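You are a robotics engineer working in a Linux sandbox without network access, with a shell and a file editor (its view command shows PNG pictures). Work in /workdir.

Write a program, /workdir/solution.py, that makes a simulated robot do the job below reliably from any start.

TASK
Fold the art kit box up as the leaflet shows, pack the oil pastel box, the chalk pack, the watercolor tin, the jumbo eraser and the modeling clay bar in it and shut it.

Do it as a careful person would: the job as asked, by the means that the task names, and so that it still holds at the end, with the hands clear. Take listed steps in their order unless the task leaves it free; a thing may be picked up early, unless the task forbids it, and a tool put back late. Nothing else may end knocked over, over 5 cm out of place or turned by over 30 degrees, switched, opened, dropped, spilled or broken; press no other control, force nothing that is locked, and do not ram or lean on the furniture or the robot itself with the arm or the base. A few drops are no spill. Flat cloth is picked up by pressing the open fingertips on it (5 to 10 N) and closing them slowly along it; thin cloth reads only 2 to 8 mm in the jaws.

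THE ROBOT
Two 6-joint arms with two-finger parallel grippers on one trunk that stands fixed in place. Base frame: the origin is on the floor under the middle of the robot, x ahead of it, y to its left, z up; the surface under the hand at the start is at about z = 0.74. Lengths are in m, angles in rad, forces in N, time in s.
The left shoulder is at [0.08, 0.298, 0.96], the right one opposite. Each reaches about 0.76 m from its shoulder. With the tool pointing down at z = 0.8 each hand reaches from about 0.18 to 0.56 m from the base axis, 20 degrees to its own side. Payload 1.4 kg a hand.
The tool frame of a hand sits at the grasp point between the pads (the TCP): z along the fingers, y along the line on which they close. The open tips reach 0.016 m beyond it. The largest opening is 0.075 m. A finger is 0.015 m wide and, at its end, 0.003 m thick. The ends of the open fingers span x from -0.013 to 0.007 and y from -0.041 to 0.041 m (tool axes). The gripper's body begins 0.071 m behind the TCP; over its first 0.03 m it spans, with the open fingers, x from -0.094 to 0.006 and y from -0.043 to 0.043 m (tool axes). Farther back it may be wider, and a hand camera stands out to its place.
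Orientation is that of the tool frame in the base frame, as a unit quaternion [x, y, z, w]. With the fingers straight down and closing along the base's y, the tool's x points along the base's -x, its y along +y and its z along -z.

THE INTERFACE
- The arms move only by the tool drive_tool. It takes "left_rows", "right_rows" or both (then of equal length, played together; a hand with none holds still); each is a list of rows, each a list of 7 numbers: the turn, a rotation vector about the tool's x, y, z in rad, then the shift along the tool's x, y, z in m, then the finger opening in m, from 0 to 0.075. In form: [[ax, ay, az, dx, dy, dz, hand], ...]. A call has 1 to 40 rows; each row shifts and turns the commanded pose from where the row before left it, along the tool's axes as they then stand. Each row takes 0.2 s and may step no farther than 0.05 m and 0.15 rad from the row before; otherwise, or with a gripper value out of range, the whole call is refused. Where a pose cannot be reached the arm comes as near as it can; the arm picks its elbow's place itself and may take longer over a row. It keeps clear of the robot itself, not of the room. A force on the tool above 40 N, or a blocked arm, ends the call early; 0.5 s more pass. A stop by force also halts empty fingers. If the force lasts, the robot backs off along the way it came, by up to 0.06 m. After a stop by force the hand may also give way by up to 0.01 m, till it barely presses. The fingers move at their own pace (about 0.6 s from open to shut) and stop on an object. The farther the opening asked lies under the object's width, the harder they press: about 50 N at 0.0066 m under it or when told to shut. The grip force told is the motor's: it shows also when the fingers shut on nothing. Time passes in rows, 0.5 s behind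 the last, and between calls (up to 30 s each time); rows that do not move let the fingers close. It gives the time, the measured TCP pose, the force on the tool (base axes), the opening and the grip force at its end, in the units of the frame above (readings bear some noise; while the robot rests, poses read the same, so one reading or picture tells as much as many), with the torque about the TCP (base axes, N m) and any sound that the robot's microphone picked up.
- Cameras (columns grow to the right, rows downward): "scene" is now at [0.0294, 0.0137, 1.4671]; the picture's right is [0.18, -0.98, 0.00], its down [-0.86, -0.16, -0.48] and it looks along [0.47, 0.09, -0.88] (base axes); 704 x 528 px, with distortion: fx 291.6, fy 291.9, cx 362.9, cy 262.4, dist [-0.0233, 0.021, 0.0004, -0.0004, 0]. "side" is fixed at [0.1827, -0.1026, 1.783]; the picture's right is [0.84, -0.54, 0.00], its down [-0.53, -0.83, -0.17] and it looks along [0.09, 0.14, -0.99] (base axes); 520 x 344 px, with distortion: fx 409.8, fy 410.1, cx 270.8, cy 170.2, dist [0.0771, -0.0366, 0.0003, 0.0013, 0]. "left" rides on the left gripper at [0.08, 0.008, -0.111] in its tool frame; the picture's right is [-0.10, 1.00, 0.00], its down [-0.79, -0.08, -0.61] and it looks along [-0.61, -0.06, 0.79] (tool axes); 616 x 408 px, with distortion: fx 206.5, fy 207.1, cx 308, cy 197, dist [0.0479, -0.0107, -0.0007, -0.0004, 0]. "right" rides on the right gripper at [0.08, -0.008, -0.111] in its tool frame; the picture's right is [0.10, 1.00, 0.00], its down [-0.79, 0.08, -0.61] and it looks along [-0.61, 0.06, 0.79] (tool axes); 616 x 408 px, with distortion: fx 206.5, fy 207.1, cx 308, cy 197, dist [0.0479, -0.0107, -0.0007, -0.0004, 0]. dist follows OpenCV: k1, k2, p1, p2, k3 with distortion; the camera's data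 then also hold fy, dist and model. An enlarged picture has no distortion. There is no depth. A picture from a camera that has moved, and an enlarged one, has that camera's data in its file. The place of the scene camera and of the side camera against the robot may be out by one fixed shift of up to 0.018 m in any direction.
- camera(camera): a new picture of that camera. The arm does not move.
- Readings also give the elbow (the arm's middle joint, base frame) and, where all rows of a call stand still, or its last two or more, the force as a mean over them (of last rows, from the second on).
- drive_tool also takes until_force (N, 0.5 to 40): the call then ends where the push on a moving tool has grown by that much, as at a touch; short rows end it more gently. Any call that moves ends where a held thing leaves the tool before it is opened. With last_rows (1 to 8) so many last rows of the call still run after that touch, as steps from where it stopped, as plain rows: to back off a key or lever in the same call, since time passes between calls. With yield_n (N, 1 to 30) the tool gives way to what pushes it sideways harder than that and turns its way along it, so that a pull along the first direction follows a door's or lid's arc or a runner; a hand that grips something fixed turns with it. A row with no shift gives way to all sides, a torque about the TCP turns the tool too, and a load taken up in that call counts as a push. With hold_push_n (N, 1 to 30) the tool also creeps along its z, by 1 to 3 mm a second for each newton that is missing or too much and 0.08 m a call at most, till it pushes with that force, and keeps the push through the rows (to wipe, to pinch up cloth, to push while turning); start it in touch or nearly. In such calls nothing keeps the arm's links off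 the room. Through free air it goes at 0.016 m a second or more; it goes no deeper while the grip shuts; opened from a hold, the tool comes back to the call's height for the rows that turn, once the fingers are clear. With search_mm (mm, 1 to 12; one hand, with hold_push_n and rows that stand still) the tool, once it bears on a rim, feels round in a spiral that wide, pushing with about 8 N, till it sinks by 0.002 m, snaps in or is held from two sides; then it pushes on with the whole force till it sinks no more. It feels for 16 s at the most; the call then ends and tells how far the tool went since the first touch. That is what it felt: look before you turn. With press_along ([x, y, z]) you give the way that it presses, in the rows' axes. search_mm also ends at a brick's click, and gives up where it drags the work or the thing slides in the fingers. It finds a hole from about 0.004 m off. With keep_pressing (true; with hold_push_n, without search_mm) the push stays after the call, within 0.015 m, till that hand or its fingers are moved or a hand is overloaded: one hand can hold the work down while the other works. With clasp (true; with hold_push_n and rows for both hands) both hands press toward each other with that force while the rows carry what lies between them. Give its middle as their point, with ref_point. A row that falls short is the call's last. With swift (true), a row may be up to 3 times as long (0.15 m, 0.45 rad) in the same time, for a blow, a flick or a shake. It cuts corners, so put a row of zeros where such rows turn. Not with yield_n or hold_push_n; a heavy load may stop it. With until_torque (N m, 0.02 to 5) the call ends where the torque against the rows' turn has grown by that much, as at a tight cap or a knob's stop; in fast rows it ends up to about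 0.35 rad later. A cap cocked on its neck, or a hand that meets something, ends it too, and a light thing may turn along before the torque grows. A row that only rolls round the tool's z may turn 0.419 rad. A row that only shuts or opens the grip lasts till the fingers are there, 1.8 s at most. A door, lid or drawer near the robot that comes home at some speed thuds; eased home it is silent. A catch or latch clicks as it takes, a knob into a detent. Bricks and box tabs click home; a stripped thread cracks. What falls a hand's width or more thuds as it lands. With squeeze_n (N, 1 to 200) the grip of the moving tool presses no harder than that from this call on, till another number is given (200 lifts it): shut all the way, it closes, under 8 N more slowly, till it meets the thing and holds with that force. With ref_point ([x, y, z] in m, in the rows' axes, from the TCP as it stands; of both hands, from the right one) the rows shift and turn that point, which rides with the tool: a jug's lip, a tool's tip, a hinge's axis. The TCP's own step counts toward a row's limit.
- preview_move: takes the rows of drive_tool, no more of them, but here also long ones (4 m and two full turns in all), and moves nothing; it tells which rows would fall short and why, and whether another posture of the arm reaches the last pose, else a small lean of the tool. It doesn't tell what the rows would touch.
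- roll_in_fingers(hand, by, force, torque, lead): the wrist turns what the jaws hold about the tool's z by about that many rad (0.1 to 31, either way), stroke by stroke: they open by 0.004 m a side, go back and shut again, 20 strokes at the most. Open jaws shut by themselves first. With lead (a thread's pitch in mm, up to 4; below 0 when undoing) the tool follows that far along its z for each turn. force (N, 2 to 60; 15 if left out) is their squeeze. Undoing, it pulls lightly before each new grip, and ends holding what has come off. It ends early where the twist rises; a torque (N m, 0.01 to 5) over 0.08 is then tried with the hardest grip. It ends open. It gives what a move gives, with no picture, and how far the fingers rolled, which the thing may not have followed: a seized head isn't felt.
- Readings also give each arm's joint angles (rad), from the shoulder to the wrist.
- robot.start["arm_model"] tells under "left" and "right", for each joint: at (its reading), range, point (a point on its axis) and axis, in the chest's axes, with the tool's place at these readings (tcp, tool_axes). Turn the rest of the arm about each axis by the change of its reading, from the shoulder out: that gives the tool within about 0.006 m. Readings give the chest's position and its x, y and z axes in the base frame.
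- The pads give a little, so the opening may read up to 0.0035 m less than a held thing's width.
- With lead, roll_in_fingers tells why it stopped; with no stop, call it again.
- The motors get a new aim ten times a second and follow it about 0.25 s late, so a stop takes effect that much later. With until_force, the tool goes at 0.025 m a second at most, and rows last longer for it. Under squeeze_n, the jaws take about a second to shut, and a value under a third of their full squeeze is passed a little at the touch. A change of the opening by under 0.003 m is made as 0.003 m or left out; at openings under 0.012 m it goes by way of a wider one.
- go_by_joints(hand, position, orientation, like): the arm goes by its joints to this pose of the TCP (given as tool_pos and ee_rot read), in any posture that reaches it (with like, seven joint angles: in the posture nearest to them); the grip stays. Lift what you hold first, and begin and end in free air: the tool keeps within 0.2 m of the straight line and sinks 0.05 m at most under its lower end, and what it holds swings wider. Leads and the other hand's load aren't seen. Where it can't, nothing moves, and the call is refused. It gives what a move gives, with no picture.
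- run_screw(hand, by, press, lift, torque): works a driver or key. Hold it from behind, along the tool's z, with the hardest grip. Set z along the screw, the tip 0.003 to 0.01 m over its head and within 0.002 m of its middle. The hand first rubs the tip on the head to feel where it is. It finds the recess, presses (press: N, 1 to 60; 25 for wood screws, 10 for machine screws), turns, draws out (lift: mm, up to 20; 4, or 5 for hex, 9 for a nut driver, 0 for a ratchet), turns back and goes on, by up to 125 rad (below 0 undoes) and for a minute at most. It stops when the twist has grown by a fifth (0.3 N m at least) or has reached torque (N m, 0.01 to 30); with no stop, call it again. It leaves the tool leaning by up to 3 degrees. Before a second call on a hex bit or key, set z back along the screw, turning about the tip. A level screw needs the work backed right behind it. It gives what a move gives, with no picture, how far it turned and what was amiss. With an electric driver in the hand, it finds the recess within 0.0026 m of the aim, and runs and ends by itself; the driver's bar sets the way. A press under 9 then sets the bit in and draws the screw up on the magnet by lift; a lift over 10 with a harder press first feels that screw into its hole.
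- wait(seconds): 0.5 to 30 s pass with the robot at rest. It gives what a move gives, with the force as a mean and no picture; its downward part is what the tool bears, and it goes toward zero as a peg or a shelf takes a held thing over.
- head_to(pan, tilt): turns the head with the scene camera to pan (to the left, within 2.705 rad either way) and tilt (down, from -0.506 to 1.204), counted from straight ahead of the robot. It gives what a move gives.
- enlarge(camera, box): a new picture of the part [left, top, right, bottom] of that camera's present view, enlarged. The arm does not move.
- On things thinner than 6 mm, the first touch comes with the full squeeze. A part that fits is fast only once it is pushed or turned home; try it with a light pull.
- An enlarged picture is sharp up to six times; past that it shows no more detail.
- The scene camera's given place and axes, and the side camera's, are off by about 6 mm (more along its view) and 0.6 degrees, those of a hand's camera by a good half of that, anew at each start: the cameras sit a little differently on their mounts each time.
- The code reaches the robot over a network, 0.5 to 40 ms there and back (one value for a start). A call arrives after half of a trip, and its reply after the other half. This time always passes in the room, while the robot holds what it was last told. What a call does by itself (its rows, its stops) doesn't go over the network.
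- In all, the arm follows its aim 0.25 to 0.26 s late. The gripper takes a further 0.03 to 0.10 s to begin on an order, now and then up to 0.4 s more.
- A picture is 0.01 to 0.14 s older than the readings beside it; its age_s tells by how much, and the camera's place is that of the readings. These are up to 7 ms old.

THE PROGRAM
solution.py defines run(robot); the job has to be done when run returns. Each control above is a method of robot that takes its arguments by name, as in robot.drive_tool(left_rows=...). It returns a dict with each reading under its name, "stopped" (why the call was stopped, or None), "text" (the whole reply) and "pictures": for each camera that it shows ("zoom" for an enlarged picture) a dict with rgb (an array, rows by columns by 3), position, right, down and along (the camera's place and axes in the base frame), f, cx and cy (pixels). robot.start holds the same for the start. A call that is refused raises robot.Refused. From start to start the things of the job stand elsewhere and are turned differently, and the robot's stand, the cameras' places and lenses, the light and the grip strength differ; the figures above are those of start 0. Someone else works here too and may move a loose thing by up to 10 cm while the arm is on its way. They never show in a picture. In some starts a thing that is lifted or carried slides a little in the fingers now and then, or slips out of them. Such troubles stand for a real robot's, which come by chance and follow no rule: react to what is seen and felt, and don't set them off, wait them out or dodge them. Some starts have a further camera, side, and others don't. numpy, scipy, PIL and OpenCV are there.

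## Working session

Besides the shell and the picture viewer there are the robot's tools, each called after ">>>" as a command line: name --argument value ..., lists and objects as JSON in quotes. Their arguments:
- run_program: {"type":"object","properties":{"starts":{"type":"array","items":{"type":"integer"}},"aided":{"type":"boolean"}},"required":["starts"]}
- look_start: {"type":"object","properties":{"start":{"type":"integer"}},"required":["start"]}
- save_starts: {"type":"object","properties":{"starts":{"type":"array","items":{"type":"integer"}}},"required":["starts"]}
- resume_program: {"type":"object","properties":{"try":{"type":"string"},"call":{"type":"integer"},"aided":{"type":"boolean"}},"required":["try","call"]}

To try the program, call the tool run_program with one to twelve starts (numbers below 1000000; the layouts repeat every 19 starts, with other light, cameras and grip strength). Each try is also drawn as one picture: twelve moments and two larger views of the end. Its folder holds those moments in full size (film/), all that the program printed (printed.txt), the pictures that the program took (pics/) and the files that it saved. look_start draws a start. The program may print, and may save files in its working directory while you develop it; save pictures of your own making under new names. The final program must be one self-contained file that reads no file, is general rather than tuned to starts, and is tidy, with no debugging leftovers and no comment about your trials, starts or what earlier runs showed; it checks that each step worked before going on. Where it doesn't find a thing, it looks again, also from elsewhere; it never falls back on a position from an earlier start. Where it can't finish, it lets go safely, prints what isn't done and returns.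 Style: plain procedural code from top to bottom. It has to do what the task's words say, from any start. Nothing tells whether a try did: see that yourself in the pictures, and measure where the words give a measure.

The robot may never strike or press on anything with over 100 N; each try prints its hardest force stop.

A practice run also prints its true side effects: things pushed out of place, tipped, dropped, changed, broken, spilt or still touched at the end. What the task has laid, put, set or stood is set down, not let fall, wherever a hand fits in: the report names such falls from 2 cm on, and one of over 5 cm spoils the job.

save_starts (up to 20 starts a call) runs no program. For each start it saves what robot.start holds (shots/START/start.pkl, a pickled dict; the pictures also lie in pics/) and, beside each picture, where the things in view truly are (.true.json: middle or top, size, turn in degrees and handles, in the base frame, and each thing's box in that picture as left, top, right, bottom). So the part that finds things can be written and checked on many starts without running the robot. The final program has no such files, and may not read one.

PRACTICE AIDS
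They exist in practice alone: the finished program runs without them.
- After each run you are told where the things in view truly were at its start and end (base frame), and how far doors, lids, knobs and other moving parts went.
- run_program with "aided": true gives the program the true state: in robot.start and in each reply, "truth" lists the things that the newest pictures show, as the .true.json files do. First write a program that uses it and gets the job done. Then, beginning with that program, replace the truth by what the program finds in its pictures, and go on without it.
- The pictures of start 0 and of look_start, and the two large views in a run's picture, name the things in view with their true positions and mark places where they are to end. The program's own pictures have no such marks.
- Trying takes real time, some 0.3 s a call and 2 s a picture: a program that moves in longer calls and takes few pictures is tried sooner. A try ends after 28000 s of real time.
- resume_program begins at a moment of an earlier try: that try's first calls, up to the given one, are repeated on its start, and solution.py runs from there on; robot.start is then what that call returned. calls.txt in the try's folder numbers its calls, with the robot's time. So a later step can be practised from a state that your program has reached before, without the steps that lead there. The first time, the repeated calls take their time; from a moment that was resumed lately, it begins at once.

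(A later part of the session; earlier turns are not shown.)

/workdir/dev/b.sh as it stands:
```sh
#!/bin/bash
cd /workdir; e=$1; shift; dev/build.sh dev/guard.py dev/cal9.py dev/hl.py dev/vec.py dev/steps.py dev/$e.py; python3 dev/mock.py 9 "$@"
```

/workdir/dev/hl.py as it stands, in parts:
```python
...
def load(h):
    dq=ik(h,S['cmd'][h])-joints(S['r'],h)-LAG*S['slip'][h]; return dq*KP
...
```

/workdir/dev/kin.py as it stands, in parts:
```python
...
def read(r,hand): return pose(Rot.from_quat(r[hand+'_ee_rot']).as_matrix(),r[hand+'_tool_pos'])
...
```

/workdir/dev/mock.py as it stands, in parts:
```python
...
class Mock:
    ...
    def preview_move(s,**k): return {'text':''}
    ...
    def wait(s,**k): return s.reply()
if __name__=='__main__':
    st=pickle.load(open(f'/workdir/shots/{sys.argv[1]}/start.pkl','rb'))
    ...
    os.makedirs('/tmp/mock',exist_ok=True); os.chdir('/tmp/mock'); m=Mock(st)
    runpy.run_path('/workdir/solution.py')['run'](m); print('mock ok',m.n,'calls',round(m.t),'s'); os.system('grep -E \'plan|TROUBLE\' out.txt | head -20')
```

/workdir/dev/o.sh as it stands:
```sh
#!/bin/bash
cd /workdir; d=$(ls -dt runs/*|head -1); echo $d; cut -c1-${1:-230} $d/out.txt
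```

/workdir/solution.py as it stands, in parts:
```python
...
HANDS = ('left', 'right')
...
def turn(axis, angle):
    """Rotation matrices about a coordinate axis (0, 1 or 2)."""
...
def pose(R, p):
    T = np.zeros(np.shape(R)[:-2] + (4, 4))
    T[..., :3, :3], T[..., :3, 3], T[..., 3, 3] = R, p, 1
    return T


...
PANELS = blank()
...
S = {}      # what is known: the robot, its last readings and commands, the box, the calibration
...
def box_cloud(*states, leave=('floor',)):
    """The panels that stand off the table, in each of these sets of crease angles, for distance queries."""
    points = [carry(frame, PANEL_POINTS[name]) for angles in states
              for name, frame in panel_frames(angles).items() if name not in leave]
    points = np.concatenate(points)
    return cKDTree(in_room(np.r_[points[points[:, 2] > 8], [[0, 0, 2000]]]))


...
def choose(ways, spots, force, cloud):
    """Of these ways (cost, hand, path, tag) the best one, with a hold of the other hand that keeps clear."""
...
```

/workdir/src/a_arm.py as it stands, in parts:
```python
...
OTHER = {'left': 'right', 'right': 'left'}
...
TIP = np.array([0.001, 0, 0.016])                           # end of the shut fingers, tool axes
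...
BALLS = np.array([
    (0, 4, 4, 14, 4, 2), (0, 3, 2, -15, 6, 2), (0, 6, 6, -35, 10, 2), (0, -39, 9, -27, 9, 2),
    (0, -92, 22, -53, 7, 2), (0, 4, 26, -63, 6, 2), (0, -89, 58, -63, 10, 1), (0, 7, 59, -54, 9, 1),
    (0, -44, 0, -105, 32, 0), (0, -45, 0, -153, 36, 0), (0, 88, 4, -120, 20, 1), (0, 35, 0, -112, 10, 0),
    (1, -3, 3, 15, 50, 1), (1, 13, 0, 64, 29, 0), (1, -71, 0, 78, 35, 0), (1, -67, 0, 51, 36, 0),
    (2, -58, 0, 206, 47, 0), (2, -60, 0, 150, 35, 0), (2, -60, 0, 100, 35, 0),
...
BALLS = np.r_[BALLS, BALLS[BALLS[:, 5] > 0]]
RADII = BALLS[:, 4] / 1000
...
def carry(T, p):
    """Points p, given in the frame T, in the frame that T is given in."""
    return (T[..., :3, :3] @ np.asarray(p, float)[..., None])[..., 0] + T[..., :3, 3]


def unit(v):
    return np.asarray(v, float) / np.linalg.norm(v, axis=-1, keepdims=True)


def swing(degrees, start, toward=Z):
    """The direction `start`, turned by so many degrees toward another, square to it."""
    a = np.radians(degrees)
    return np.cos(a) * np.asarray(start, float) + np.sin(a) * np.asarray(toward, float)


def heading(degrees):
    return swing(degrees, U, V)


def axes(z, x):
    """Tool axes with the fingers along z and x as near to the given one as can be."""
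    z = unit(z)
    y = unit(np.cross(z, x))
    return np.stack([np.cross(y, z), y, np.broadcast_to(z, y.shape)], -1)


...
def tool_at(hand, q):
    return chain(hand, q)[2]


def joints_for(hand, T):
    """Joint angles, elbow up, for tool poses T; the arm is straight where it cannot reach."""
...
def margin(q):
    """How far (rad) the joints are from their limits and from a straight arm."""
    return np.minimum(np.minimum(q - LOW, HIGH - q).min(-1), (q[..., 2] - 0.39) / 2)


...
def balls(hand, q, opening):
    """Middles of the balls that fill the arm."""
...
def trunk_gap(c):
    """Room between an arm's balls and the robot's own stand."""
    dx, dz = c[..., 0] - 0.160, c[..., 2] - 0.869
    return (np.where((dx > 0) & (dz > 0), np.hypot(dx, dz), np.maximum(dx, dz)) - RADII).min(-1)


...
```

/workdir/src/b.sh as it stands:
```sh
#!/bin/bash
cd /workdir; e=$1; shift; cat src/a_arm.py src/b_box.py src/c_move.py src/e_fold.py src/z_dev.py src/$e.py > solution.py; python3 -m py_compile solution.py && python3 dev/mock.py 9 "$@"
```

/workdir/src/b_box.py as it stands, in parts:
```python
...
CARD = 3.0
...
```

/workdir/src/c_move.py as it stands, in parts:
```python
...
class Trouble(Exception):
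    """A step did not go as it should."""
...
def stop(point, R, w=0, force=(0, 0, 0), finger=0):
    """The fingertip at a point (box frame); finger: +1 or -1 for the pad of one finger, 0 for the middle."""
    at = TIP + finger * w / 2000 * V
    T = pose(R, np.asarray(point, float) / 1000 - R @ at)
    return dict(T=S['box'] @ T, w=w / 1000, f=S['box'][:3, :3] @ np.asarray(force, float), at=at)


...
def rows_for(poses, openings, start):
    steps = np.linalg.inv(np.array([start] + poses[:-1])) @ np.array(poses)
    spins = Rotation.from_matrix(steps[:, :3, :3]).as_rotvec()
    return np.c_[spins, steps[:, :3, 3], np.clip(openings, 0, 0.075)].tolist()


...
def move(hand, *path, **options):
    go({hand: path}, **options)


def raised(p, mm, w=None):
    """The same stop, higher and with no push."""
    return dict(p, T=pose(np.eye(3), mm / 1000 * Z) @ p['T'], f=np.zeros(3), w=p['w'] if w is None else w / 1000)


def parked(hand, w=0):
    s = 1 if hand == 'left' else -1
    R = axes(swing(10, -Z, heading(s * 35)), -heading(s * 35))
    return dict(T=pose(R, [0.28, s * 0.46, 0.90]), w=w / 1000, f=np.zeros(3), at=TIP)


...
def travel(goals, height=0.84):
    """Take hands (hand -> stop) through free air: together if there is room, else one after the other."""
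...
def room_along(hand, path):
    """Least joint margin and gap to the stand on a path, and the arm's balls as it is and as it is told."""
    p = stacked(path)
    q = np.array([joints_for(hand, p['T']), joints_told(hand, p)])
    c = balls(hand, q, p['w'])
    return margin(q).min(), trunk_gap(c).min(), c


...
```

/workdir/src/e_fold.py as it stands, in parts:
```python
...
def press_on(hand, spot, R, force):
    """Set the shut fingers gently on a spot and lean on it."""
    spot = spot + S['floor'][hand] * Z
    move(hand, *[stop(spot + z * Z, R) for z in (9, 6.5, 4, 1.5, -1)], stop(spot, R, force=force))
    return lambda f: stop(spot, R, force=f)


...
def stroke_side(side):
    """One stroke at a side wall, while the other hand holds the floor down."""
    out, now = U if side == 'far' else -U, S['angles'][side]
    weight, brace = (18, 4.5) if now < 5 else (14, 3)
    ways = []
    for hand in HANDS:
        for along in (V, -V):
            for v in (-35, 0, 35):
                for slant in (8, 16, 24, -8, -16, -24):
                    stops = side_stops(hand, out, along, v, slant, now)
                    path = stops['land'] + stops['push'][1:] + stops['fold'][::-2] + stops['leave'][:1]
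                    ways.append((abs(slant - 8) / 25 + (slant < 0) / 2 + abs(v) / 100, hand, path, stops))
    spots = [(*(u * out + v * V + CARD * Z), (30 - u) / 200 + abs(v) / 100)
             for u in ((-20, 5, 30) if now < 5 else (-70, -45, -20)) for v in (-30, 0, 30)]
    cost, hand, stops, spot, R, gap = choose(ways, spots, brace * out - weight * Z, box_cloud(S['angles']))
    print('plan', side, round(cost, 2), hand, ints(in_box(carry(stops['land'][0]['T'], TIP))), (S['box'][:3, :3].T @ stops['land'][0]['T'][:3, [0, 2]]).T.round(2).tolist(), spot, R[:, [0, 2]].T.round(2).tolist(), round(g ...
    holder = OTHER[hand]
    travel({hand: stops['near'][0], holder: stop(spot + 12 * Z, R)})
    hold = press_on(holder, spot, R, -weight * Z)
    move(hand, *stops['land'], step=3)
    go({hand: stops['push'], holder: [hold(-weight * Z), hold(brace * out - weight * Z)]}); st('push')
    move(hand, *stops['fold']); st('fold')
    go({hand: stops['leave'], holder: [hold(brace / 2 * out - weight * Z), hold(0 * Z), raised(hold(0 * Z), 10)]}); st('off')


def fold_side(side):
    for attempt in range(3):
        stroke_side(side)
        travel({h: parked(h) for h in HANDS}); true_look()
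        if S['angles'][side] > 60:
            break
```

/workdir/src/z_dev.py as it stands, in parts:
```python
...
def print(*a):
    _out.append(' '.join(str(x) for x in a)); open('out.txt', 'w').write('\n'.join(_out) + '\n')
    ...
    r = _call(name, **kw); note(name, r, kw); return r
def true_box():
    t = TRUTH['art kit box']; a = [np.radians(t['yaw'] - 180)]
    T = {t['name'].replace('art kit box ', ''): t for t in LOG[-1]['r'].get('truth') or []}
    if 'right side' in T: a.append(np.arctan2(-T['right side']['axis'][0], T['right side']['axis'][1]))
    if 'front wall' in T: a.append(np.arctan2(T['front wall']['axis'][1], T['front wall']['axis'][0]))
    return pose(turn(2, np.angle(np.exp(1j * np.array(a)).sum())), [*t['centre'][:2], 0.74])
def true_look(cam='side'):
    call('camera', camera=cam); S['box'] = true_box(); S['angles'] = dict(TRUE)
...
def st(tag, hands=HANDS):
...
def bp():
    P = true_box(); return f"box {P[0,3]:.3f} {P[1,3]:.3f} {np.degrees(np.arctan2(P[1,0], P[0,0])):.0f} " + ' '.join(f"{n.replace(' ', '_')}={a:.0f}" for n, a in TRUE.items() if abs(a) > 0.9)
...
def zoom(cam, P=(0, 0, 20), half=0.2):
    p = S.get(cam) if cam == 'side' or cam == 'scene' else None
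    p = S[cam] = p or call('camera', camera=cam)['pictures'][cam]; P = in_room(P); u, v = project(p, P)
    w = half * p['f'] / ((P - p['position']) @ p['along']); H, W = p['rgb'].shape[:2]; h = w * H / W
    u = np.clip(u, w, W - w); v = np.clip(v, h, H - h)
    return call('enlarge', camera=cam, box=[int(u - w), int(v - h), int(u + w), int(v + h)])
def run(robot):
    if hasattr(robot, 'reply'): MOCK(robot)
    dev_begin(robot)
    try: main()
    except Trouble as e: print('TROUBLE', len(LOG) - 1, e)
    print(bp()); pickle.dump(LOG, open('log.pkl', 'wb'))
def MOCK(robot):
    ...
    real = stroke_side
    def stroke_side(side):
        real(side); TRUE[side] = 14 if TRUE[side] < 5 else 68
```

```bash
cd /workdir/src; python3 - <<'E'
s=open('e_fold.py').read()
s=s.replace("for slant in (8, 16, 24, -8, -16, -24):","for slant in (8, 15) if now < 5 else (8, 16, 24, -8, -16):")
s=s.replace("""def stroke_side(side):
    \"\"\"One stroke at a side wall, while the other hand holds the floor down.\"\"\"
    out, now = U if side == 'far' else -U, S['angles'][side]
    weight, brace = (18, 4.5) if now < 5 else (14, 3)
""","""def plan_side(side):
    out, now = U if side == 'far' else -U, S['angles'][side]
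    force = 4.5 * out - 18 * Z if now < 5 else 3 * out - 14 * Z
""")
s=s.replace("""    cost, hand, stops, spot, R, gap = choose(ways, spots, brace * out - weight * Z, box_cloud(S['angles']))
""","""    return (*choose(ways, spots, force, box_cloud(S['angles'])), force)


def stroke_side(side):
    \"\"\"One stroke at a side wall, while the other hand holds the floor down.\"\"\"
    cost, hand, stops, spot, R, gap, force = plan_side(side)
""")
s=s.replace("press_on(holder, spot, R, -weight * Z)","press_on(holder, spot, R, force * Z)").replace("[hold(-weight * Z), hold(brace * out - weight * Z)]","[hold(force * Z), hold(force)]").replace("hold(brace / 2 * out - weight * Z)","hold(force * [0.5, 0.5, 1])")
open('e_fold.py','w').write(s)
s=open('z_dev.py').read()
s=s.replace("hasattr(robot, 'reply')","type(robot).__name__ == 'Mock'")
open('z_dev.py','w').write(s)
E
./b.sh x1; cat > /workdir/dev/scan.py <<'E'
import runpy,sys,numpy as np
G={}; exec(open('/workdir/solution.py').read(),G); globals().update({k:v for k,v in G.items() if k not in('print','__name__')})
S['offset']={h:np.zeros(6) for h in HANDS}; S['sag']={h:np.radians([0,.1,.1,.5,0,0]) for h in HANDS}; S['floor']={h:0 for h in HANDS}
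LAY=[(0.408,-0.028,-36),(0.348,-0.221,17),(0.451,-0.14,-28),(0.478,-0.107,-14),(0.318,-0.24,4),(0.388,-0.118,14),(0.362,-0.227,-2),(0.371,-0.05,2),(0.413,-0.118,-10),(0.394,-0.123,-8),(0.347,-0.227,-25),(0.391,-0.215,-10),(0.463,-0.25,-1),(0.474,-0.145,-22),(0.419,-0.046,-7),(0.485,-0.25,-15),(0.346,-0.015,-30),(0.382,-0.216,-4),(0.488,-0.094,-27)]
def put(x,y,a): S['box']=pose(turn(2,np.radians(a)),[x,y,0.74])
def cost(f,*a,**ang):
    S['angles']={**{n:0 for n in PANELS},**{k.replace('_',' '):v for k,v in ang.items()}}
    try: r=f(*a); return f'{r[0]:4.1f}{r[1][0]}'
    except Trouble: return '  -- '
E
cat > /tmp/t.py <<'E'
exec(open('/workdir/dev/scan.py').read())
def row(): return ' '.join(cost(plan_side,s,**{s:n}) for s in('far','near') for n in (0,15))
if sys.argv[1]=='a':
    for i,l in enumerate(LAY): put(*l); print(i,l,row())
else:
    for x in (0.36,0.39,0.42):
        for y in (-0.2,-0.1):
            o=[]
            for a in (-15,0,12): put(x,y,a); o.append(row())
            print(x,y,' | '.join(o))
E
export OMP_NUM_THREADS=1 OPENBLAS_NUM_THREADS=1; python3 /tmp/t.py a > /tmp/a.txt & python3 /tmp/t.py b; wait; cat /tmp/a.txt
```

```text
plan far 1.34 right [136 7 -1] [[-0.2, -0.94, -0.26], [-0.05, 0.27, -0.96]] [5. 0. 3.] [[0.13, 0.99, 0.08], [0.53, 0.0, -0.85]] 0.024
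plan far 1.23 right [135 -28 -1] [[-0.21, -0.97, -0.14], [-0.07, 0.16, -0.98]] [-20.   0.   3.] [[0.15, 0.99, 0.06], [0.41, 0.0, -0.91]] 0.027
TROUBLE 24 no posture found
mock ok 24 calls 82 s
0.36 -0.2  1.2r  1.0r   --    --  |  1.4r  1.0r   --    --  |  1.6r  1.1r   --   4.2r
0.36 -0.1  0.9r  0.7r   --   4.0l |  1.3r  0.8r   --    --  |  1.6r  1.0r   --   3.7r
0.39 -0.2  1.4r  1.0r   --   2.1l |  2.1r  1.1r   --   2.6l |  2.7r  1.2r  2.1l  1.7l
0.39 -0.1  1.3r  0.8r  3.8r  1.9r |  1.7r  1.2r   --   2.3l |   --   1.7r  1.8l  1.5l
0.42 -0.2  1.8r  1.4r  1.0l  1.3l |   --   1.7r  1.4l  1.4l |   --   2.2r  1.8l  1.7l
0.42 -0.1  1.7r  1.1r  1.0l  0.9l |   --   1.8r  1.2l  1.3l |   --   3.3r  1.6l  1.4l
0 (0.408, -0.028, -36)  0.9r  0.7r  0.9l  0.7l
1 (0.348, -0.221, 17)  2.1r  1.3r   --    -- 
2 (0.451, -0.14, -28)  1.7r  1.2r  1.0l  0.9l
3 (0.478, -0.107, -14)   --    --   1.3l  1.1l
4 (0.318, -0.24, 4)  2.2r  1.4r   --    -- 
5 (0.388, -0.118, 14)   --   1.6r  2.0l  1.5l
6 (0.362, -0.227, -2)  1.9r  1.2r   --    -- 
7 (0.371, -0.05, 2)  1.5r  1.1r   --    -- 
8 (0.413, -0.118, -10)  1.7r  1.2r  1.1l  1.1l
9 (0.394, -0.123, -8)  1.3r  1.1r   --   1.9r
10 (0.347, -0.227, -25)  1.4r  1.0r   --   3.2l
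11 (0.391, -0.215, -10)  2.0r  1.1r   --   2.3l
12 (0.463, -0.25, -1)   --    --    --    -- 
13 (0.474, -0.145, -22)   --   2.0r  1.2l  1.1l
14 (0.419, -0.046, -7)   --   1.7r  1.2l  1.1l
15 (0.485, -0.25, -15)   --    --    --    -- 
16 (0.346, -0.015, -30)  0.7r  0.6r   --   2.4l
17 (0.382, -0.216, -4)  2.0r  1.1r   --    -- 
18 (0.488, -0.094, -27)   --   1.9r  1.1l  1.0l
```

```bash
cd /workdir; grep -l dragged runs/*/out.txt | while read f; do echo $f; grep -A1 dragged $f | cut -c1-220; grep -h "drag(" $(dirname $f)/solution.py | tail -1; done
```

```text
runs/023_start9/out.txt
7 dragged | l [-28.4 116.4   3.2] e[-2  6  0] F[-3  3  5] w0 | r [ -55.7 -208.2    4.2] e[20 -1  1] F[ 5 -0 -0] w0 box [-9 -5  2] 169 0 
box 0.383 -0.127 -11
14 dragged | l [-22.2 113.9   2.8] e[-16  15  -0] F[-10   7   8] w0 | r [  -4.9 -210.4    3.7] e[ 2 11  1] F[3 2 3] w0 box [ 1 -7  2] 168 0 
box 0.384 -0.139 -12
    drag(0.36,-0.13,-20); drag(0.385,-0.15,-15)
```

```bash
cd /workdir/src; cat >> e_fold.py <<'E'


def slide_box(goal):
    """Press the open fingertips on the floor of the box and slide it to this pose."""
    shift = goal @ np.linalg.inv(S['box'])
    cloud, best = box_cloud(S['angles']), (np.inf,)
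    for hand in HANDS:
        for u, v in ((0, 0), (-45, 0), (0, -35), (0, 35), (-45, -35), (-45, 35)):
            for roll in range(0, 360, 30):
                for slant in (0, 15, 30, -15, -30):
                    R = axes(swing(slant, -Z, -heading(roll)), heading(roll))
                    first = stop([u, v, CARD], R, 75, -8 * Z)
                    room, gap, c = room_along(hand, [first, dict(first, T=shift @ first['T'])])
                    off_box = (cloud.query(c[0, 0], distance_upper_bound=0.1)[0] - RADII).min()
                    cost = abs(slant) / 30 + np.hypot(u, v) / 100 + 5 * max(0.35 - room, 0)
                    if room > 0.08 and gap > 0.015 and off_box > 0.012 and cost < best[0]:
                        best = (cost, hand, np.array([u, v, CARD + S['floor'][hand]]), R)
    if len(best) == 1:
        raise Trouble('the box is out of reach')
    cost, hand, spot, R = best
    print('plan slide', best[:3], R[:, [0, 2]].T.round(2).tolist())
    travel({hand: stop(spot + 12 * Z, R, 75), OTHER[hand]: parked(OTHER[hand])})
    first = stop(spot, R, 75, -8 * Z)
    move(hand, *[stop(spot + z * Z, R, 75) for z in (9, 6.5, 4, 1.5, -1)], first)
    last = dict(first, T=shift @ first['T'])
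    way = carry(last['T'], TIP) - carry(first['T'], TIP)
    pull = first['f'] + 2.8 * way / max(np.linalg.norm(way), 0.01)
    move(hand, dict(first, f=pull), dict(last, f=pull), last, step=10); st('slid')
    move(hand, raised(last, 0), raised(last, 15))
E
cat > x2.py <<'E'
def main():
    TRUE['far'] = 71; S['angles'] = dict(TRUE)
    slide_box(pose(turn(2, np.radians(-18)), [0.42, -0.15, 0.74]))
    travel({h: parked(h) for h in HANDS}); true_look(); print(bp())
    fold_side('near')
    zoom('side')
E
grep -n camera ../runs/037_start9/calls.txt; python3 - <<'E'
import pickle
L=pickle.load(open('/workdir/runs/037_start9/log.pkl','rb')); print([i for i,e in enumerate(L) if e['name']=='camera'])
E
./b.sh x2 runs/037_start9 23
```

```text
2:2 1.2 s camera
5:5 5.2 s camera
24:24 45.1 s camera
43:43 86.0 s camera
62:62 116.5 s camera
77:77 144.5 s camera
78:78 144.5 s camera
[2, 4, 14, 24, 34, 42, 43]
plan slide (np.float64(0.0), 'right', array([ 0. ,  0. , -0.5])) [[-0.5, 0.87, -0.0], [0.0, -0.0, -1.0]]
TROUBLE 9 no posture found
mock ok 9 calls 14 s
```

```bash
cd /workdir/src; python3 - <<'E'
s=open('z_dev.py').read()
s=s.replace("def true_box():\n","def true_box():\n    if 'mockbox' in S: return S['mockbox']\n")
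s+='''    global slide_box
    real2 = slide_box
    def slide_box(goal):
        real2(goal); S['mockbox'] = goal
'''
open('z_dev.py','w').write(s)
E
./b.sh x2 runs/037_start9 24
```

```text
plan slide (np.float64(0.0), 'right', array([ 0. ,  0. , -0.5])) [[-0.5, 0.87, -0.0], [0.0, -0.0, -1.0]]
plan near 1.15 left [-136 28 2] [[0.21, 0.97, -0.14], [0.07, -0.16, -0.98]] [-30. -30.   3.] [[-0.5, -0.87, 0.0], [-0.46, 0.26, -0.85]] 0.022
plan near 0.95 left [-135 -7 2] [[0.21, 0.97, -0.14], [0.07, -0.16, -0.98]] [20.  0.  3.] [[-0.38, -0.82, -0.43], [-0.32, 0.56, -0.77]] 0.02
mock ok 27 calls 67 s
```

>>> resume_program --try "runs/037_start9" --call 43 --aided true

```text
start 9: the program ran to its end; ended at 118 s after 25 calls; force stops 0; side effects: art box is still touched; art box right side is still touched; picture: runs/038_start9/film.png
truly, at the start (base frame, m): art kit box middle [0.394, -0.123, 0.741], turned 172.0 degrees; oil pastel box middle [0.494, 0.243, 0.754], turned -76.0 degrees; art kit box inside top [0.394, -0.125, 0.743], turned 172.0 degrees; chalk pack middle [0.416, 0.239, 0.755], turned -80.0 degrees; watercolor tin middle [0.347, 0.213, 0.753], turned -76.0 degrees; jumbo eraser middle [0.281, 0.212, 0.754], turned -80.0 degrees; modeling clay bar middle [0.227, 0.188, 0.755], turned -76.0 degrees; art kit box right side middle [0.257, -0.105, 0.741], turned to 0.0 degrees (shut 90.0, open 0.0); art kit box right front ear middle [0.273, 0.012, 0.741], turned to -0.0 degrees (shut 90.0, open 0.0); art kit box front wall middle [0.41, -0.006, 0.741], turned to -0.0 degrees (shut 90.0, open 0.0); art kit box wall top middle [0.414, 0.024, 0.741], turned to -0.0 degrees (shut 90.0, open 0.0); supplies mat middle [0.366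, 0.223, 0.742], turned -78.0 degrees; art kit box right back ear middle [0.242, -0.221, 0.741], turned to 0.0 degrees (shut 90.0, open 0.0); art kit box inner wall middle [0.418, 0.053, 0.741], turned to -0.0 degrees (shut 90.0, open 0.0); art kit box back wall middle [0.378, -0.24, 0.741], turned to -0.0 degrees (shut 90.0, open 0.0); art kit box left front ear middle [0.546, -0.025, 0.741], turned to -0.0 degrees (shut 90.0, open 0.0)
truly, at the end (base frame, m): art kit box middle [0.41, -0.137, 0.741], turned 169.0 degrees; oil pastel box middle [0.494, 0.243, 0.754], turned -76.0 degrees; art kit box inside top [0.409, -0.138, 0.743], turned 169.0 degrees; chalk pack middle [0.416, 0.239, 0.755], turned -80.0 degrees; watercolor tin middle [0.347, 0.213, 0.753], turned -76.0 degrees; jumbo eraser middle [0.281, 0.212, 0.754], turned -80.0 degrees; modeling clay bar middle [0.227, 0.188, 0.755], turned -76.0 degrees; art kit box right side middle [0.274, -0.111, 0.741], turned to -0.0 degrees (shut 90.0, open 0.0); art kit box right front ear middle [0.295, 0.004, 0.742], turned to 0.0 degrees (shut 90.0, open 0.0); art kit box back wall middle [0.388, -0.253, 0.741], turned to 0.0 degrees (shut 90.0, open 0.0); art kit box front wall middle [0.431, -0.02, 0.742], turned to 0.0 degrees (shut 90.0, open 0.0); art kit box left side middle [0.528, -0.159, 0.767], turned to 70.2 degrees (shut 90.0, open 0.0); art kit box right back ear middle [0.252, -0.227, 0.742], turned to 0.1 degrees (shut 90.0, open 0.0); art kit box wall top middle [0.437, 0.009, 0.742], turned to 0.0 degrees (shut 90.0, open 0.0); art kit box inner wall middle [0.442, 0.038, 0.742], turned to -0.0 degrees (shut 90.0, open 0.0); art kit box left back ear middle [0.507, -0.274, 0.766], turned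 to -1.3 degrees (shut 90.0, open 0.0)
truly, parts that move: art kit box right side turns from 90 (shut) to 0 (open) degrees: 0 at the start, 0 to 0.1 on the way, -0 at the end; art kit box right front ear turns from 90 (shut) to 0 (open) degrees: -0 at the start, -0 to -0 on the way, 0 at the end; art kit box front wall turns from 90 (shut) to 0 (open) degrees: -0 at the start, -0 to -0 on the way, 0 at the end; art kit box wall top turns from 90 (shut) to 0 (open) degrees: -0 at the start, -0 to -0 on the way, 0 at the end; art kit box right back ear turns from 90 (shut) to 0 (open) degrees: 0 at the start, 0 to 0.1 on the way, 0.1 at the end; art kit box inner wall turns from 90 (shut) to 0 (open) degrees: -0 at the start, -0 to -0 on the way, -0 at the end; art kit box back wall turns from 90 (shut) to 0 (open) degrees: -0 at the start, -0 to -0 on the way, 0 at the end; art kit box left front ear turns from 90 (shut) to 0 (open) degrees: -0 at the start, -2.6 to -0 on the way, -1.3 at the end
```

```bash
cd /workdir; dev/o.sh
```

```text
runs/038_start9
plan slide (np.float64(0.0), 'right', array([ 0. ,  0. , -0.5])) [[-0.5, 0.87, -0.0], [0.0, -0.0, -1.0]]
6 slid |r [23 -17 2] e[-6 6 2] F[1 -1 -8] w75 |box [17 -11 1] -10 0 far=70 far_back=-1 far_front=-1
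box 0.409 -0.136 -10 far=70 far_front=-1 far_back=-1
plan near 1.19 left [-136 28 2] [[0.2, 0.94, -0.26], [0.05, -0.27, -0.96]] [-30.   0.   3.] [[-0.13, 0.99, 0.08], [-0.53, 0.0, -0.85]] 0.025
14 push |l [-164 37 3] e[-0 2 4] F[11 -1 -5] w75 |r [-33 0 3] e[-3 0 3] F[-4 -0 -17] w0 |box [1 -1 1] -11 0 
TROUBLE 14 no way for the arms: left hand would fall short: row 3, 4, 6, 8 (row 3: the arm would meet the other arm; short by 0.01 m and 0.017 rad; no clear posture reaches the last pose from here; it does with the tool turned by 
box 0.410 -0.137 -11 far=70 far_front=-1 far_back=-1
```

```bash
cd /workdir/src; cat > x3.py <<'E'
def main():
    rng = np.random.default_rng(1); data = []
    travel({h: parked(h) for h in HANDS})
    def sample(h, c):
        while True:
            z = swing(rng.uniform(0, 48), -Z, heading(rng.uniform(0, 360)))
            T = pose(axes(z, heading(rng.uniform(0, 360))), c + rng.normal(0, [0.05, 0.05, 0.035]))
            q = joints_for(h, T)
            if margin(q) > 0.12 and trunk_gap(balls(h, q, 0.075)) > 0.03: return T
    t0 = time.time()
    while len(data) < 900 and time.time() - t0 < 420:
        c = np.array([rng.uniform(0.33, 0.46), rng.uniform(-0.2, 0.0), 0.77]); d = heading(rng.uniform(-20, 200)) * rng.uniform(0.03, 0.12)
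        w = {h: rng.choice([0, 0.075, 0.03]) for h in HANDS}
        T = {'left': sample('left', c + d), 'right': sample('right', c - d)}
        Q = {h: np.linspace(joints_for(h, S['told'][h]), joints_for(h, T[h]), 200) for h in HANDS}
        C = {h: balls(h, Q[h], w[h]) for h in HANDS}
        if min(trunk_gap(C[h]).min() for h in HANDS) < 0.02: continue
        g = (np.linalg.norm(C['left'][:, :, None] - C['right'][:, None], axis=-1) - RADII - RADII[:, None]).min((1, 2)) + 0.008
        if g.min() > -0.01: continue
        a = np.argmax(g < 0.055); b = np.argmax(g < max(-0.03, g.min() + 0.001))
        if a < 130: continue
        idx = np.r_[np.linspace(0, a, 7)[1:], np.linspace(a, b, 31)[1:]] / 199
        q = {h: Q[h][0] + idx[:, None] * (Q[h][-1] - Q[h][0]) for h in HANDS}
        try: t = S['robot'].preview_move(**{h + '_rows': rows_for(list(tool_at(h, q[h])), np.full(len(idx), w[h]), S['told'][h]) for h in HANDS})['text']
        except Exception as e: t = 'ERR ' + str(e)
        data.append((q, w, t))
    pickle.dump(data, open('guard.pkl', 'wb')); print(len(data), time.time() - t0)
E
cd /workdir; cat src/a_arm.py src/b_box.py src/c_move.py src/e_fold.py src/z_dev.py src/x3.py > solution.py
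```

```text
(no output)
```

>>> run_program --starts '[9]' --aided true

```text
start 9: the program ran to its end; ended at 30 s after 607 calls; force stops 0; side effects: none; picture: runs/039_start9/film.png
truly, at the start (base frame, m): art kit box middle [0.394, -0.123, 0.741], turned 172.0 degrees; oil pastel box middle [0.494, 0.243, 0.754], turned -76.0 degrees; art kit box inside top [0.394, -0.125, 0.743], turned 172.0 degrees; chalk pack middle [0.416, 0.239, 0.755], turned -80.0 degrees; watercolor tin middle [0.347, 0.213, 0.753], turned -76.0 degrees; jumbo eraser middle [0.281, 0.212, 0.754], turned -80.0 degrees; modeling clay bar middle [0.227, 0.188, 0.755], turned -76.0 degrees; art kit box right side middle [0.257, -0.105, 0.741], turned to 0.0 degrees (shut 90.0, open 0.0); art kit box right front ear middle [0.273, 0.012, 0.741], turned to -0.0 degrees (shut 90.0, open 0.0); art kit box front wall middle [0.41, -0.006, 0.741], turned to -0.0 degrees (shut 90.0, open 0.0); art kit box wall top middle [0.414, 0.024, 0.741], turned to -0.0 degrees (shut 90.0, open 0.0); supplies mat middle [0.366, 0.223, 0.742], turned -78.0 degrees; art kit box right back ear middle [0.242, -0.221, 0.741], turned to 0.0 degrees (shut 90.0, open 0.0); art kit box inner wall middle [0.418, 0.053, 0.741], turned to -0.0 degrees (shut 90.0, open 0.0); art kit box back wall middle [0.378, -0.24, 0.741], turned to -0.0 degrees (shut 90.0, open 0.0); art kit box left front ear middle [0.546, -0.025, 0.741], turned to -0.0 degrees (shut 90.0, open 0.0)
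truly, at the end (base frame, m): art kit box middle [0.394, -0.123, 0.741], turned 172.0 degrees; oil pastel box middle [0.494, 0.243, 0.754], turned -76.0 degrees; art kit box inside top [0.394, -0.125, 0.743], turned 172.0 degrees; chalk pack middle [0.416, 0.239, 0.755], turned -80.0 degrees; watercolor tin middle [0.347, 0.213, 0.753], turned -76.0 degrees; jumbo eraser middle [0.281, 0.212, 0.754], turned -80.0 degrees; modeling clay bar middle [0.227, 0.188, 0.755], turned -76.0 degrees; art kit box lid flap middle [0.349, -0.46, 0.741], turned to 0.0 degrees (shut 90.0, open 0.0); art kit box right lid wing middle [0.236, -0.339, 0.741], turned to 0.0 degrees (shut 90.0, open 0.0); art kit box lid middle [0.363, -0.352, 0.741], turned to 0.0 degrees (shut 90.0, open 0.0); art kit box left lid wing middle [0.49, -0.373, 0.741], turned to 0.0 degrees (shut 90.0, open 0.0); art kit box right back ear middle [0.242, -0.221, 0.741], turned to 0.0 degrees (shut 90.0, open 0.0); art kit box back wall middle [0.378, -0.24, 0.741], turned to -0.0 degrees (shut 90.0, open 0.0); supplies mat middle [0.366, 0.223, 0.742], turned -78.0 degrees; art kit box left back ear middle [0.515, -0.258, 0.741], turned to 0.0 degrees (shut 90.0, open 0.0); art kit box right side middle [0.257, -0.105, 0.741], turned to 0.0 degrees (shut 90.0, open 0.0)
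truly, parts that move: art kit box right side turns from 90 (shut) to 0 (open) degrees: 0 at the start, 0 to 0 on the way, 0 at the end; art kit box right front ear turns from 90 (shut) to 0 (open) degrees: -0 at the start, -0 to -0 on the way, -0 at the end; art kit box front wall turns from 90 (shut) to 0 (open) degrees: -0 at the start, -0 to -0 on the way, -0 at the end; art kit box wall top turns from 90 (shut) to 0 (open) degrees: -0 at the start, -0 to -0 on the way, -0 at the end; art kit box right back ear turns from 90 (shut) to 0 (open) degrees: 0 at the start, 0 to 0 on the way, 0 at the end; art kit box inner wall turns from 90 (shut) to 0 (open) degrees: -0 at the start, -0 to -0 on the way, -0 at the end; art kit box back wall turns from 90 (shut) to 0 (open) degrees: -0 at the start, -0 to -0 on the way, -0 at the end; art kit box left front ear turns from 90 (shut) to 0 (open) degrees: -0 at the start, -0 to -0 on the way, -0 at the end
```

```bash
cd /workdir; dev/o.sh; python3 - <<'E'
import pickle,glob,re,collections
D=pickle.load(open(sorted(glob.glob('runs/*/guard.pkl'))[-1],'rb'))
for d in D[:4]: print(d[2][:420],'\n')
print(collections.Counter(re.sub(r'[\d., ]+',' ',d[2])[:110] for d in D).most_common(8))
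E
```

```text
runs/039_start9
603 420.58321738243103
box 0.394 -0.123 -8 
every row is in reach 

every row is in reach 

every row is in reach 

every row is in reach 

[('every row is in reach', 531), ('left hand would fall short: row (row : the arm would meet the other arm; short by m and rad; another posture o', 56), ('right hand would fall short: row (row : the arm would meet the other arm; short by m and rad; another posture ', 16)]
```

```bash
cd /workdir; cat > /tmp/t.py <<'E'
import pickle,glob,re,collections
exec(open('src/a_arm.py').read())
np.set_printoptions(precision=3,suppress=True,linewidth=200)
D=pickle.load(open(sorted(glob.glob('runs/*/guard.pkl'))[-1],'rb'))
ok=[];k=0
for q,w,t in D:
    C={h:balls(h,q[h],w[h]) for h in HANDS}; d=np.linalg.norm(C['left'][:,:,None]-C['right'][:,None],axis=-1)-RADII-RADII[:,None]+0.008; g=d.min((1,2))
    m=re.search(r'\(row (\d+):',t)
    if m:
        k+=1; i=int(m[1])-1; a,b=np.unravel_index(d[i].argmin(),d[i].shape)
        if k<16: print(i,g[i].round(3),g[-1].round(3),BALLS[a,:5],BALLS[b,:5],t[:60])
    else: ok.append(g.min())
print(np.percentile(ok,[0,10,50,90,100])); print([t for q,w,t in D if 'short' in t][0])
E
python3 /tmp/t.py; grep -n "PREVIEW" runs/0[12]*/out.txt | cut -c1-330 | head -8; tail -2 runs/038_start9/out.txt
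```

```text
14 -0.003 -0.023 [  1. -71.   0.  78.  35.] [  0. -92.  22. -53.   7.] right hand would fall short: row 15 (row 15: the arm would m
22 0.003 -0.021 [  1. -67.   0.  51.  36.] [ 1. -3.  3. 15. 50.] left hand would fall short: row 23, 24, 25, 26 (row 23: the 
17 -0.007 -0.02 [  1. -67.   0.  51.  36.] [   0.  -45.    0. -153.   36.] right hand would fall short: row 18, 19, 20, 21, 22, 23, 24,
27 -0.007 -0.026 [  0.   7.  59. -54.   9.] [   0.  -45.    0. -153.   36.] right hand would fall short: row 28, 29 (row 28: the arm wou
29 -0.004 -0.015 [ 1. -3.  3. 15. 50.] [  1. -67.   0.  51.  36.] left hand would fall short: row 30 (row 30: the arm would me
31 -0.012 -0.032 [   0.  -45.    0. -153.   36.] [   0.   88.    4. -120.   20.] left hand would fall short: row 32 (row 32: the arm would me
28 -0.004 -0.017 [  1. -71.   0.  78.  35.] [ 1. -3.  3. 15. 50.] right hand would fall short: row 29 (row 29: the arm would m
17 0.003 -0.029 [   0.  -44.    0. -105.   32.] [  1. -71.   0.  78.  35.] left hand would fall short: row 18 (row 18: the arm would me
23 -0.001 -0.033 [  0. -89.  58. -63.  10.] [  1. -67.   0.  51.  36.] left hand would fall short: row 24, 25, 26 (row 24: the arm 
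29 -0.007 -0.031 [  0. -92.  22. -53.   7.] [   0.  -44.    0. -105.   32.] left hand would fall short: row 30 (row 30: the arm would me
29 -0.017 -0.023 [   0.  -44.    0. -105.   32.] [   0.   88.    4. -120.   20.] left hand would fall short: row 30 (row 30: the arm would me
24 -0.0 -0.035 [  1. -71.   0.  78.  35.] [ 1. -3.  3. 15. 50.] left hand would fall short: row 25 (row 25: the arm would me
34 -0.013 -0.014 [   0.  -45.    0. -153.   36.] [  0.   7.  59. -54.   9.] left hand would fall short: row 35 (row 35: the arm would me
28 -0.004 -0.03 [  1. -71.   0.  78.  35.] [  1. -67.   0.  51.  36.] right hand would fall short: row 29 (row 29: the arm would m
24 0.002 -0.031 [  0. -89.  58. -63.  10.] [  1. -71.   0.  78.  35.] left hand would fall short: row 25 (row 25: the arm would me
[-0.037 -0.034 -0.031 -0.016 -0.01 ]
right hand would fall short: row 15 (row 15: the arm would meet the other arm; short by 0.003 m and 0.017 rad; another posture of the arm reaches the last pose)
runs/018_start9/out.txt:14:PREVIEW 69 right hand would fall short: row 1 (row 1: the arm would meet the other arm; short by 0.01 m and 0.087 rad; no clear posture reaches the last pose from here; it does with the tool turned by [-0.035, -0.262, -0.035] rad about the base axes)
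runs/021_start9/out.txt:1:PREVIEW 4 left hand would fall short: row 19, 20 (row 19: the arm would meet the other arm; short by 0.009 m and 0.035 rad; another posture of the arm reaches the last pose)
runs/022_start9/out.txt:33:PREVIEW 75 right hand would fall short: row 3 (row 3: the arm would meet the other arm; short by 0.01 m and 0.035 rad; no clear posture reaches the last pose from here; it does with the tool turned by [-0.227, 0.087, 0.07] rad about the base axes)
runs/029_start9/out.txt:15:PREVIEW 21 right hand would fall short: row 1 (row 1: joint 4 at its end (1 is at the shoulder); short by 0.014 m and 0.07 rad; no clear posture reaches the last pose from here; it does with the tool turned by [-0.052, -0.262, -0.017] rad about the base axes)
TROUBLE 14 no way for the arms: left hand would fall short: row 3, 4, 6, 8 (row 3: the arm would meet the other arm; short by 0.01 m and 0.017 rad; no clear posture reaches the last pose from here; it does with the tool turned by [-
box 0.410 -0.137 -11 far=70 far_front=-1 far_back=-1
```

```bash
cd /workdir/src; python3 - <<'E'
s=open('x3.py').read()
a=s.index("        if g.min() > -0.01"); b=s.index("        try: t =")
s=s[:a]+'''        if g.min() > 0.045: continue
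        a = np.argmax(g < 0.045)
        if a < 165: continue
        idx = np.linspace(0, a, 5)[1:] / 199
        q = {h: Q[h][0] + idx[:, None] * (Q[h][-1] - Q[h][0]) for h in HANDS}
        h = HANDS[rng.integers(2)]; o = OTHER[h]; d = np.linalg.norm(C[h][a][:, None] - C[o][a], axis=-1) - RADII - RADII[:, None]
        i, j = np.unravel_index(d.argmin(), d.shape); way = unit(unit(C[o][a][j] - C[h][a][i]) + rng.normal(0, 0.3, 3))
        Tm = np.array([pose(np.eye(3), way * 0.012 * k) @ tool_at(h, q[h][-1]) for k in range(1, 8)]); qm = joints_for(h, Tm)
        if margin(qm).min() < 0.05 or trunk_gap(balls(h, qm, w[h])).min() < 0.015: continue
        q[h] = np.r_[q[h], qm]; q[o] = np.r_[q[o], [q[o][-1]] * 7]; idx = np.arange(11)
'''+s[b:]
s=s.replace("data.append((q, w, t))","data.append((q, w, t, h))").replace("< 420","< 400").replace("900","1200")
open('x3.py','w').write(s)
E
cd /workdir; cat src/a_arm.py src/b_box.py src/c_move.py src/e_fold.py src/z_dev.py src/x3.py > solution.py
```

```text
(no output)
```

>>> run_program --starts '[9]' --aided true

```text
start 9: the program ran to its end; ended at 37 s after 941 calls; force stops 0; side effects: none; picture: runs/040_start9/film.png
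truly, at the start (base frame, m): art kit box middle [0.394, -0.123, 0.741], turned 172.0 degrees; oil pastel box middle [0.494, 0.243, 0.754], turned -76.0 degrees; art kit box inside top [0.394, -0.125, 0.743], turned 172.0 degrees; chalk pack middle [0.416, 0.239, 0.755], turned -80.0 degrees; watercolor tin middle [0.347, 0.213, 0.753], turned -76.0 degrees; jumbo eraser middle [0.281, 0.212, 0.754], turned -80.0 degrees; modeling clay bar middle [0.227, 0.188, 0.755], turned -76.0 degrees; art kit box right side middle [0.257, -0.105, 0.741], turned to 0.0 degrees (shut 90.0, open 0.0); art kit box right front ear middle [0.273, 0.012, 0.741], turned to -0.0 degrees (shut 90.0, open 0.0); art kit box front wall middle [0.41, -0.006, 0.741], turned to -0.0 degrees (shut 90.0, open 0.0); art kit box wall top middle [0.414, 0.024, 0.741], turned to -0.0 degrees (shut 90.0, open 0.0); supplies mat middle [0.366, 0.223, 0.742], turned -78.0 degrees; art kit box right back ear middle [0.242, -0.221, 0.741], turned to 0.0 degrees (shut 90.0, open 0.0); art kit box inner wall middle [0.418, 0.053, 0.741], turned to -0.0 degrees (shut 90.0, open 0.0); art kit box back wall middle [0.378, -0.24, 0.741], turned to -0.0 degrees (shut 90.0, open 0.0); art kit box left front ear middle [0.546, -0.025, 0.741], turned to -0.0 degrees (shut 90.0, open 0.0)
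truly, at the end (base frame, m): art kit box middle [0.394, -0.123, 0.741], turned 172.0 degrees; oil pastel box middle [0.494, 0.243, 0.754], turned -76.0 degrees; art kit box inside top [0.394, -0.125, 0.743], turned 172.0 degrees; chalk pack middle [0.416, 0.239, 0.755], turned -80.0 degrees; watercolor tin middle [0.347, 0.213, 0.753], turned -76.0 degrees; jumbo eraser middle [0.281, 0.212, 0.754], turned -80.0 degrees; modeling clay bar middle [0.227, 0.188, 0.755], turned -76.0 degrees; art kit box lid flap middle [0.349, -0.46, 0.741], turned to 0.0 degrees (shut 90.0, open 0.0); art kit box right lid wing middle [0.236, -0.339, 0.741], turned to 0.0 degrees (shut 90.0, open 0.0); art kit box lid middle [0.363, -0.352, 0.741], turned to 0.0 degrees (shut 90.0, open 0.0); art kit box left lid wing middle [0.49, -0.373, 0.741], turned to 0.0 degrees (shut 90.0, open 0.0); art kit box right back ear middle [0.242, -0.221, 0.741], turned to 0.0 degrees (shut 90.0, open 0.0); art kit box back wall middle [0.378, -0.24, 0.741], turned to -0.0 degrees (shut 90.0, open 0.0); supplies mat middle [0.366, 0.223, 0.742], turned -78.0 degrees; art kit box left back ear middle [0.515, -0.258, 0.741], turned to 0.0 degrees (shut 90.0, open 0.0); art kit box right side middle [0.257, -0.105, 0.741], turned to 0.0 degrees (shut 90.0, open 0.0)
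truly, parts that move: art kit box right side turns from 90 (shut) to 0 (open) degrees: 0 at the start, 0 to 0 on the way, 0 at the end; art kit box right front ear turns from 90 (shut) to 0 (open) degrees: -0 at the start, -0 to -0 on the way, -0 at the end; art kit box front wall turns from 90 (shut) to 0 (open) degrees: -0 at the start, -0 to -0 on the way, -0 at the end; art kit box wall top turns from 90 (shut) to 0 (open) degrees: -0 at the start, -0 to -0 on the way, -0 at the end; art kit box right back ear turns from 90 (shut) to 0 (open) degrees: 0 at the start, 0 to 0 on the way, 0 at the end; art kit box inner wall turns from 90 (shut) to 0 (open) degrees: -0 at the start, -0 to -0 on the way, -0 at the end; art kit box back wall turns from 90 (shut) to 0 (open) degrees: -0 at the start, -0 to -0 on the way, -0 at the end; art kit box left front ear turns from 90 (shut) to 0 (open) degrees: -0 at the start, -0 to -0 on the way, -0 at the end
```

```bash
cd /workdir; dev/o.sh; cat > dev/guardfit2.py <<'E'
import pickle,glob,re,collections,sys
exec(open('src/a_arm.py').read())
np.set_printoptions(precision=3,suppress=True,linewidth=200)
D=pickle.load(open(sorted(glob.glob('runs/*/guard.pkl'))[-1],'rb'))
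X=[]
for q,w,t,h in D:
    m=re.search(r'\(row (\d+): the arm would meet the other arm; short by ([\d.]+)',t)
    if m and int(m[1])>4 and t.startswith(h):
        i=int(m[1])-1; f=min(float(m[2])/0.012,1); X.append(({k:q[k][i]*(1-f)+f*q[k][i-1] for k in q},w,1))
    elif 'every row' in t: X+=[({k:q[k][i] for k in q},w,0) for i in (7,9,10)]
Q={h:np.array([x[0][h] for x in X]) for h in HANDS}; W={h:np.array([x[1][h] for x in X]) for h in HANDS}; hit=np.array([x[2] for x in X])==1
C={h:balls(h,Q[h],W[h]) for h in HANDS}; d=np.linalg.norm(C['left'][:,:,None]-C['right'][:,None],axis=-1)-RADII-RADII[:,None]+0.008; g=d.min((1,2))
if __name__=='__main__':
    print(len(D),hit.sum(),np.percentile(g[hit]*1000,[0,2,10,50,90,98,100]),np.percentile(g[~hit]*1000,[0,2,10,50]))
    for k in np.argsort(-g*hit)[:10]: a,b=np.unravel_index(d[k].argmin(),d[k].shape); print(g[k].round(3),BALLS[a,:5],BALLS[b,:5])
    print(collections.Counter(re.search(r'\(row (\d+)',t)[1] if 'short' in t else t[:20] for q,w,t,h in D))
E
python3 dev/guardfit2.py
```

```text
runs/040_start9
937 400.06373620033264
box 0.394 -0.123 -8 
937 438 [-29.385 -19.498 -14.286  -1.059   6.689  12.091  30.678] [-30.347 -16.776  -7.126   5.942]
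0.031 [  1. -71.   0.  78.  35.] [  0. -89.  58. -63.  10.]
0.027 [ 2.  0.  0.  0. 57.] [ 1. -3.  3. 15. 50.]
0.02 [  0. -92.  22. -53.   7.] [  1. -71.   0.  78.  35.]
0.016 [   0.  -44.    0. -105.   32.] [  1. -71.   0.  78.  35.]
0.015 [  0. -89.  58. -63.  10.] [  1. -71.   0.  78.  35.]
0.014 [  0. -92.  22. -53.   7.] [  1. -71.   0.  78.  35.]
0.013 [  1. -71.   0.  78.  35.] [  1. -71.   0.  78.  35.]
0.013 [   0.  -45.    0. -153.   36.] [  1. -71.   0.  78.  35.]
0.012 [  1. -71.   0.  78.  35.] [ 1. -3.  3. 15. 50.]
0.012 [  0. -92.  22. -53.   7.] [  1. -71.   0.  78.  35.]
Counter({'every row is in reac': 499, '9': 141, '8': 114, '10': 103, '11': 57, '7': 22, '6': 1})
```

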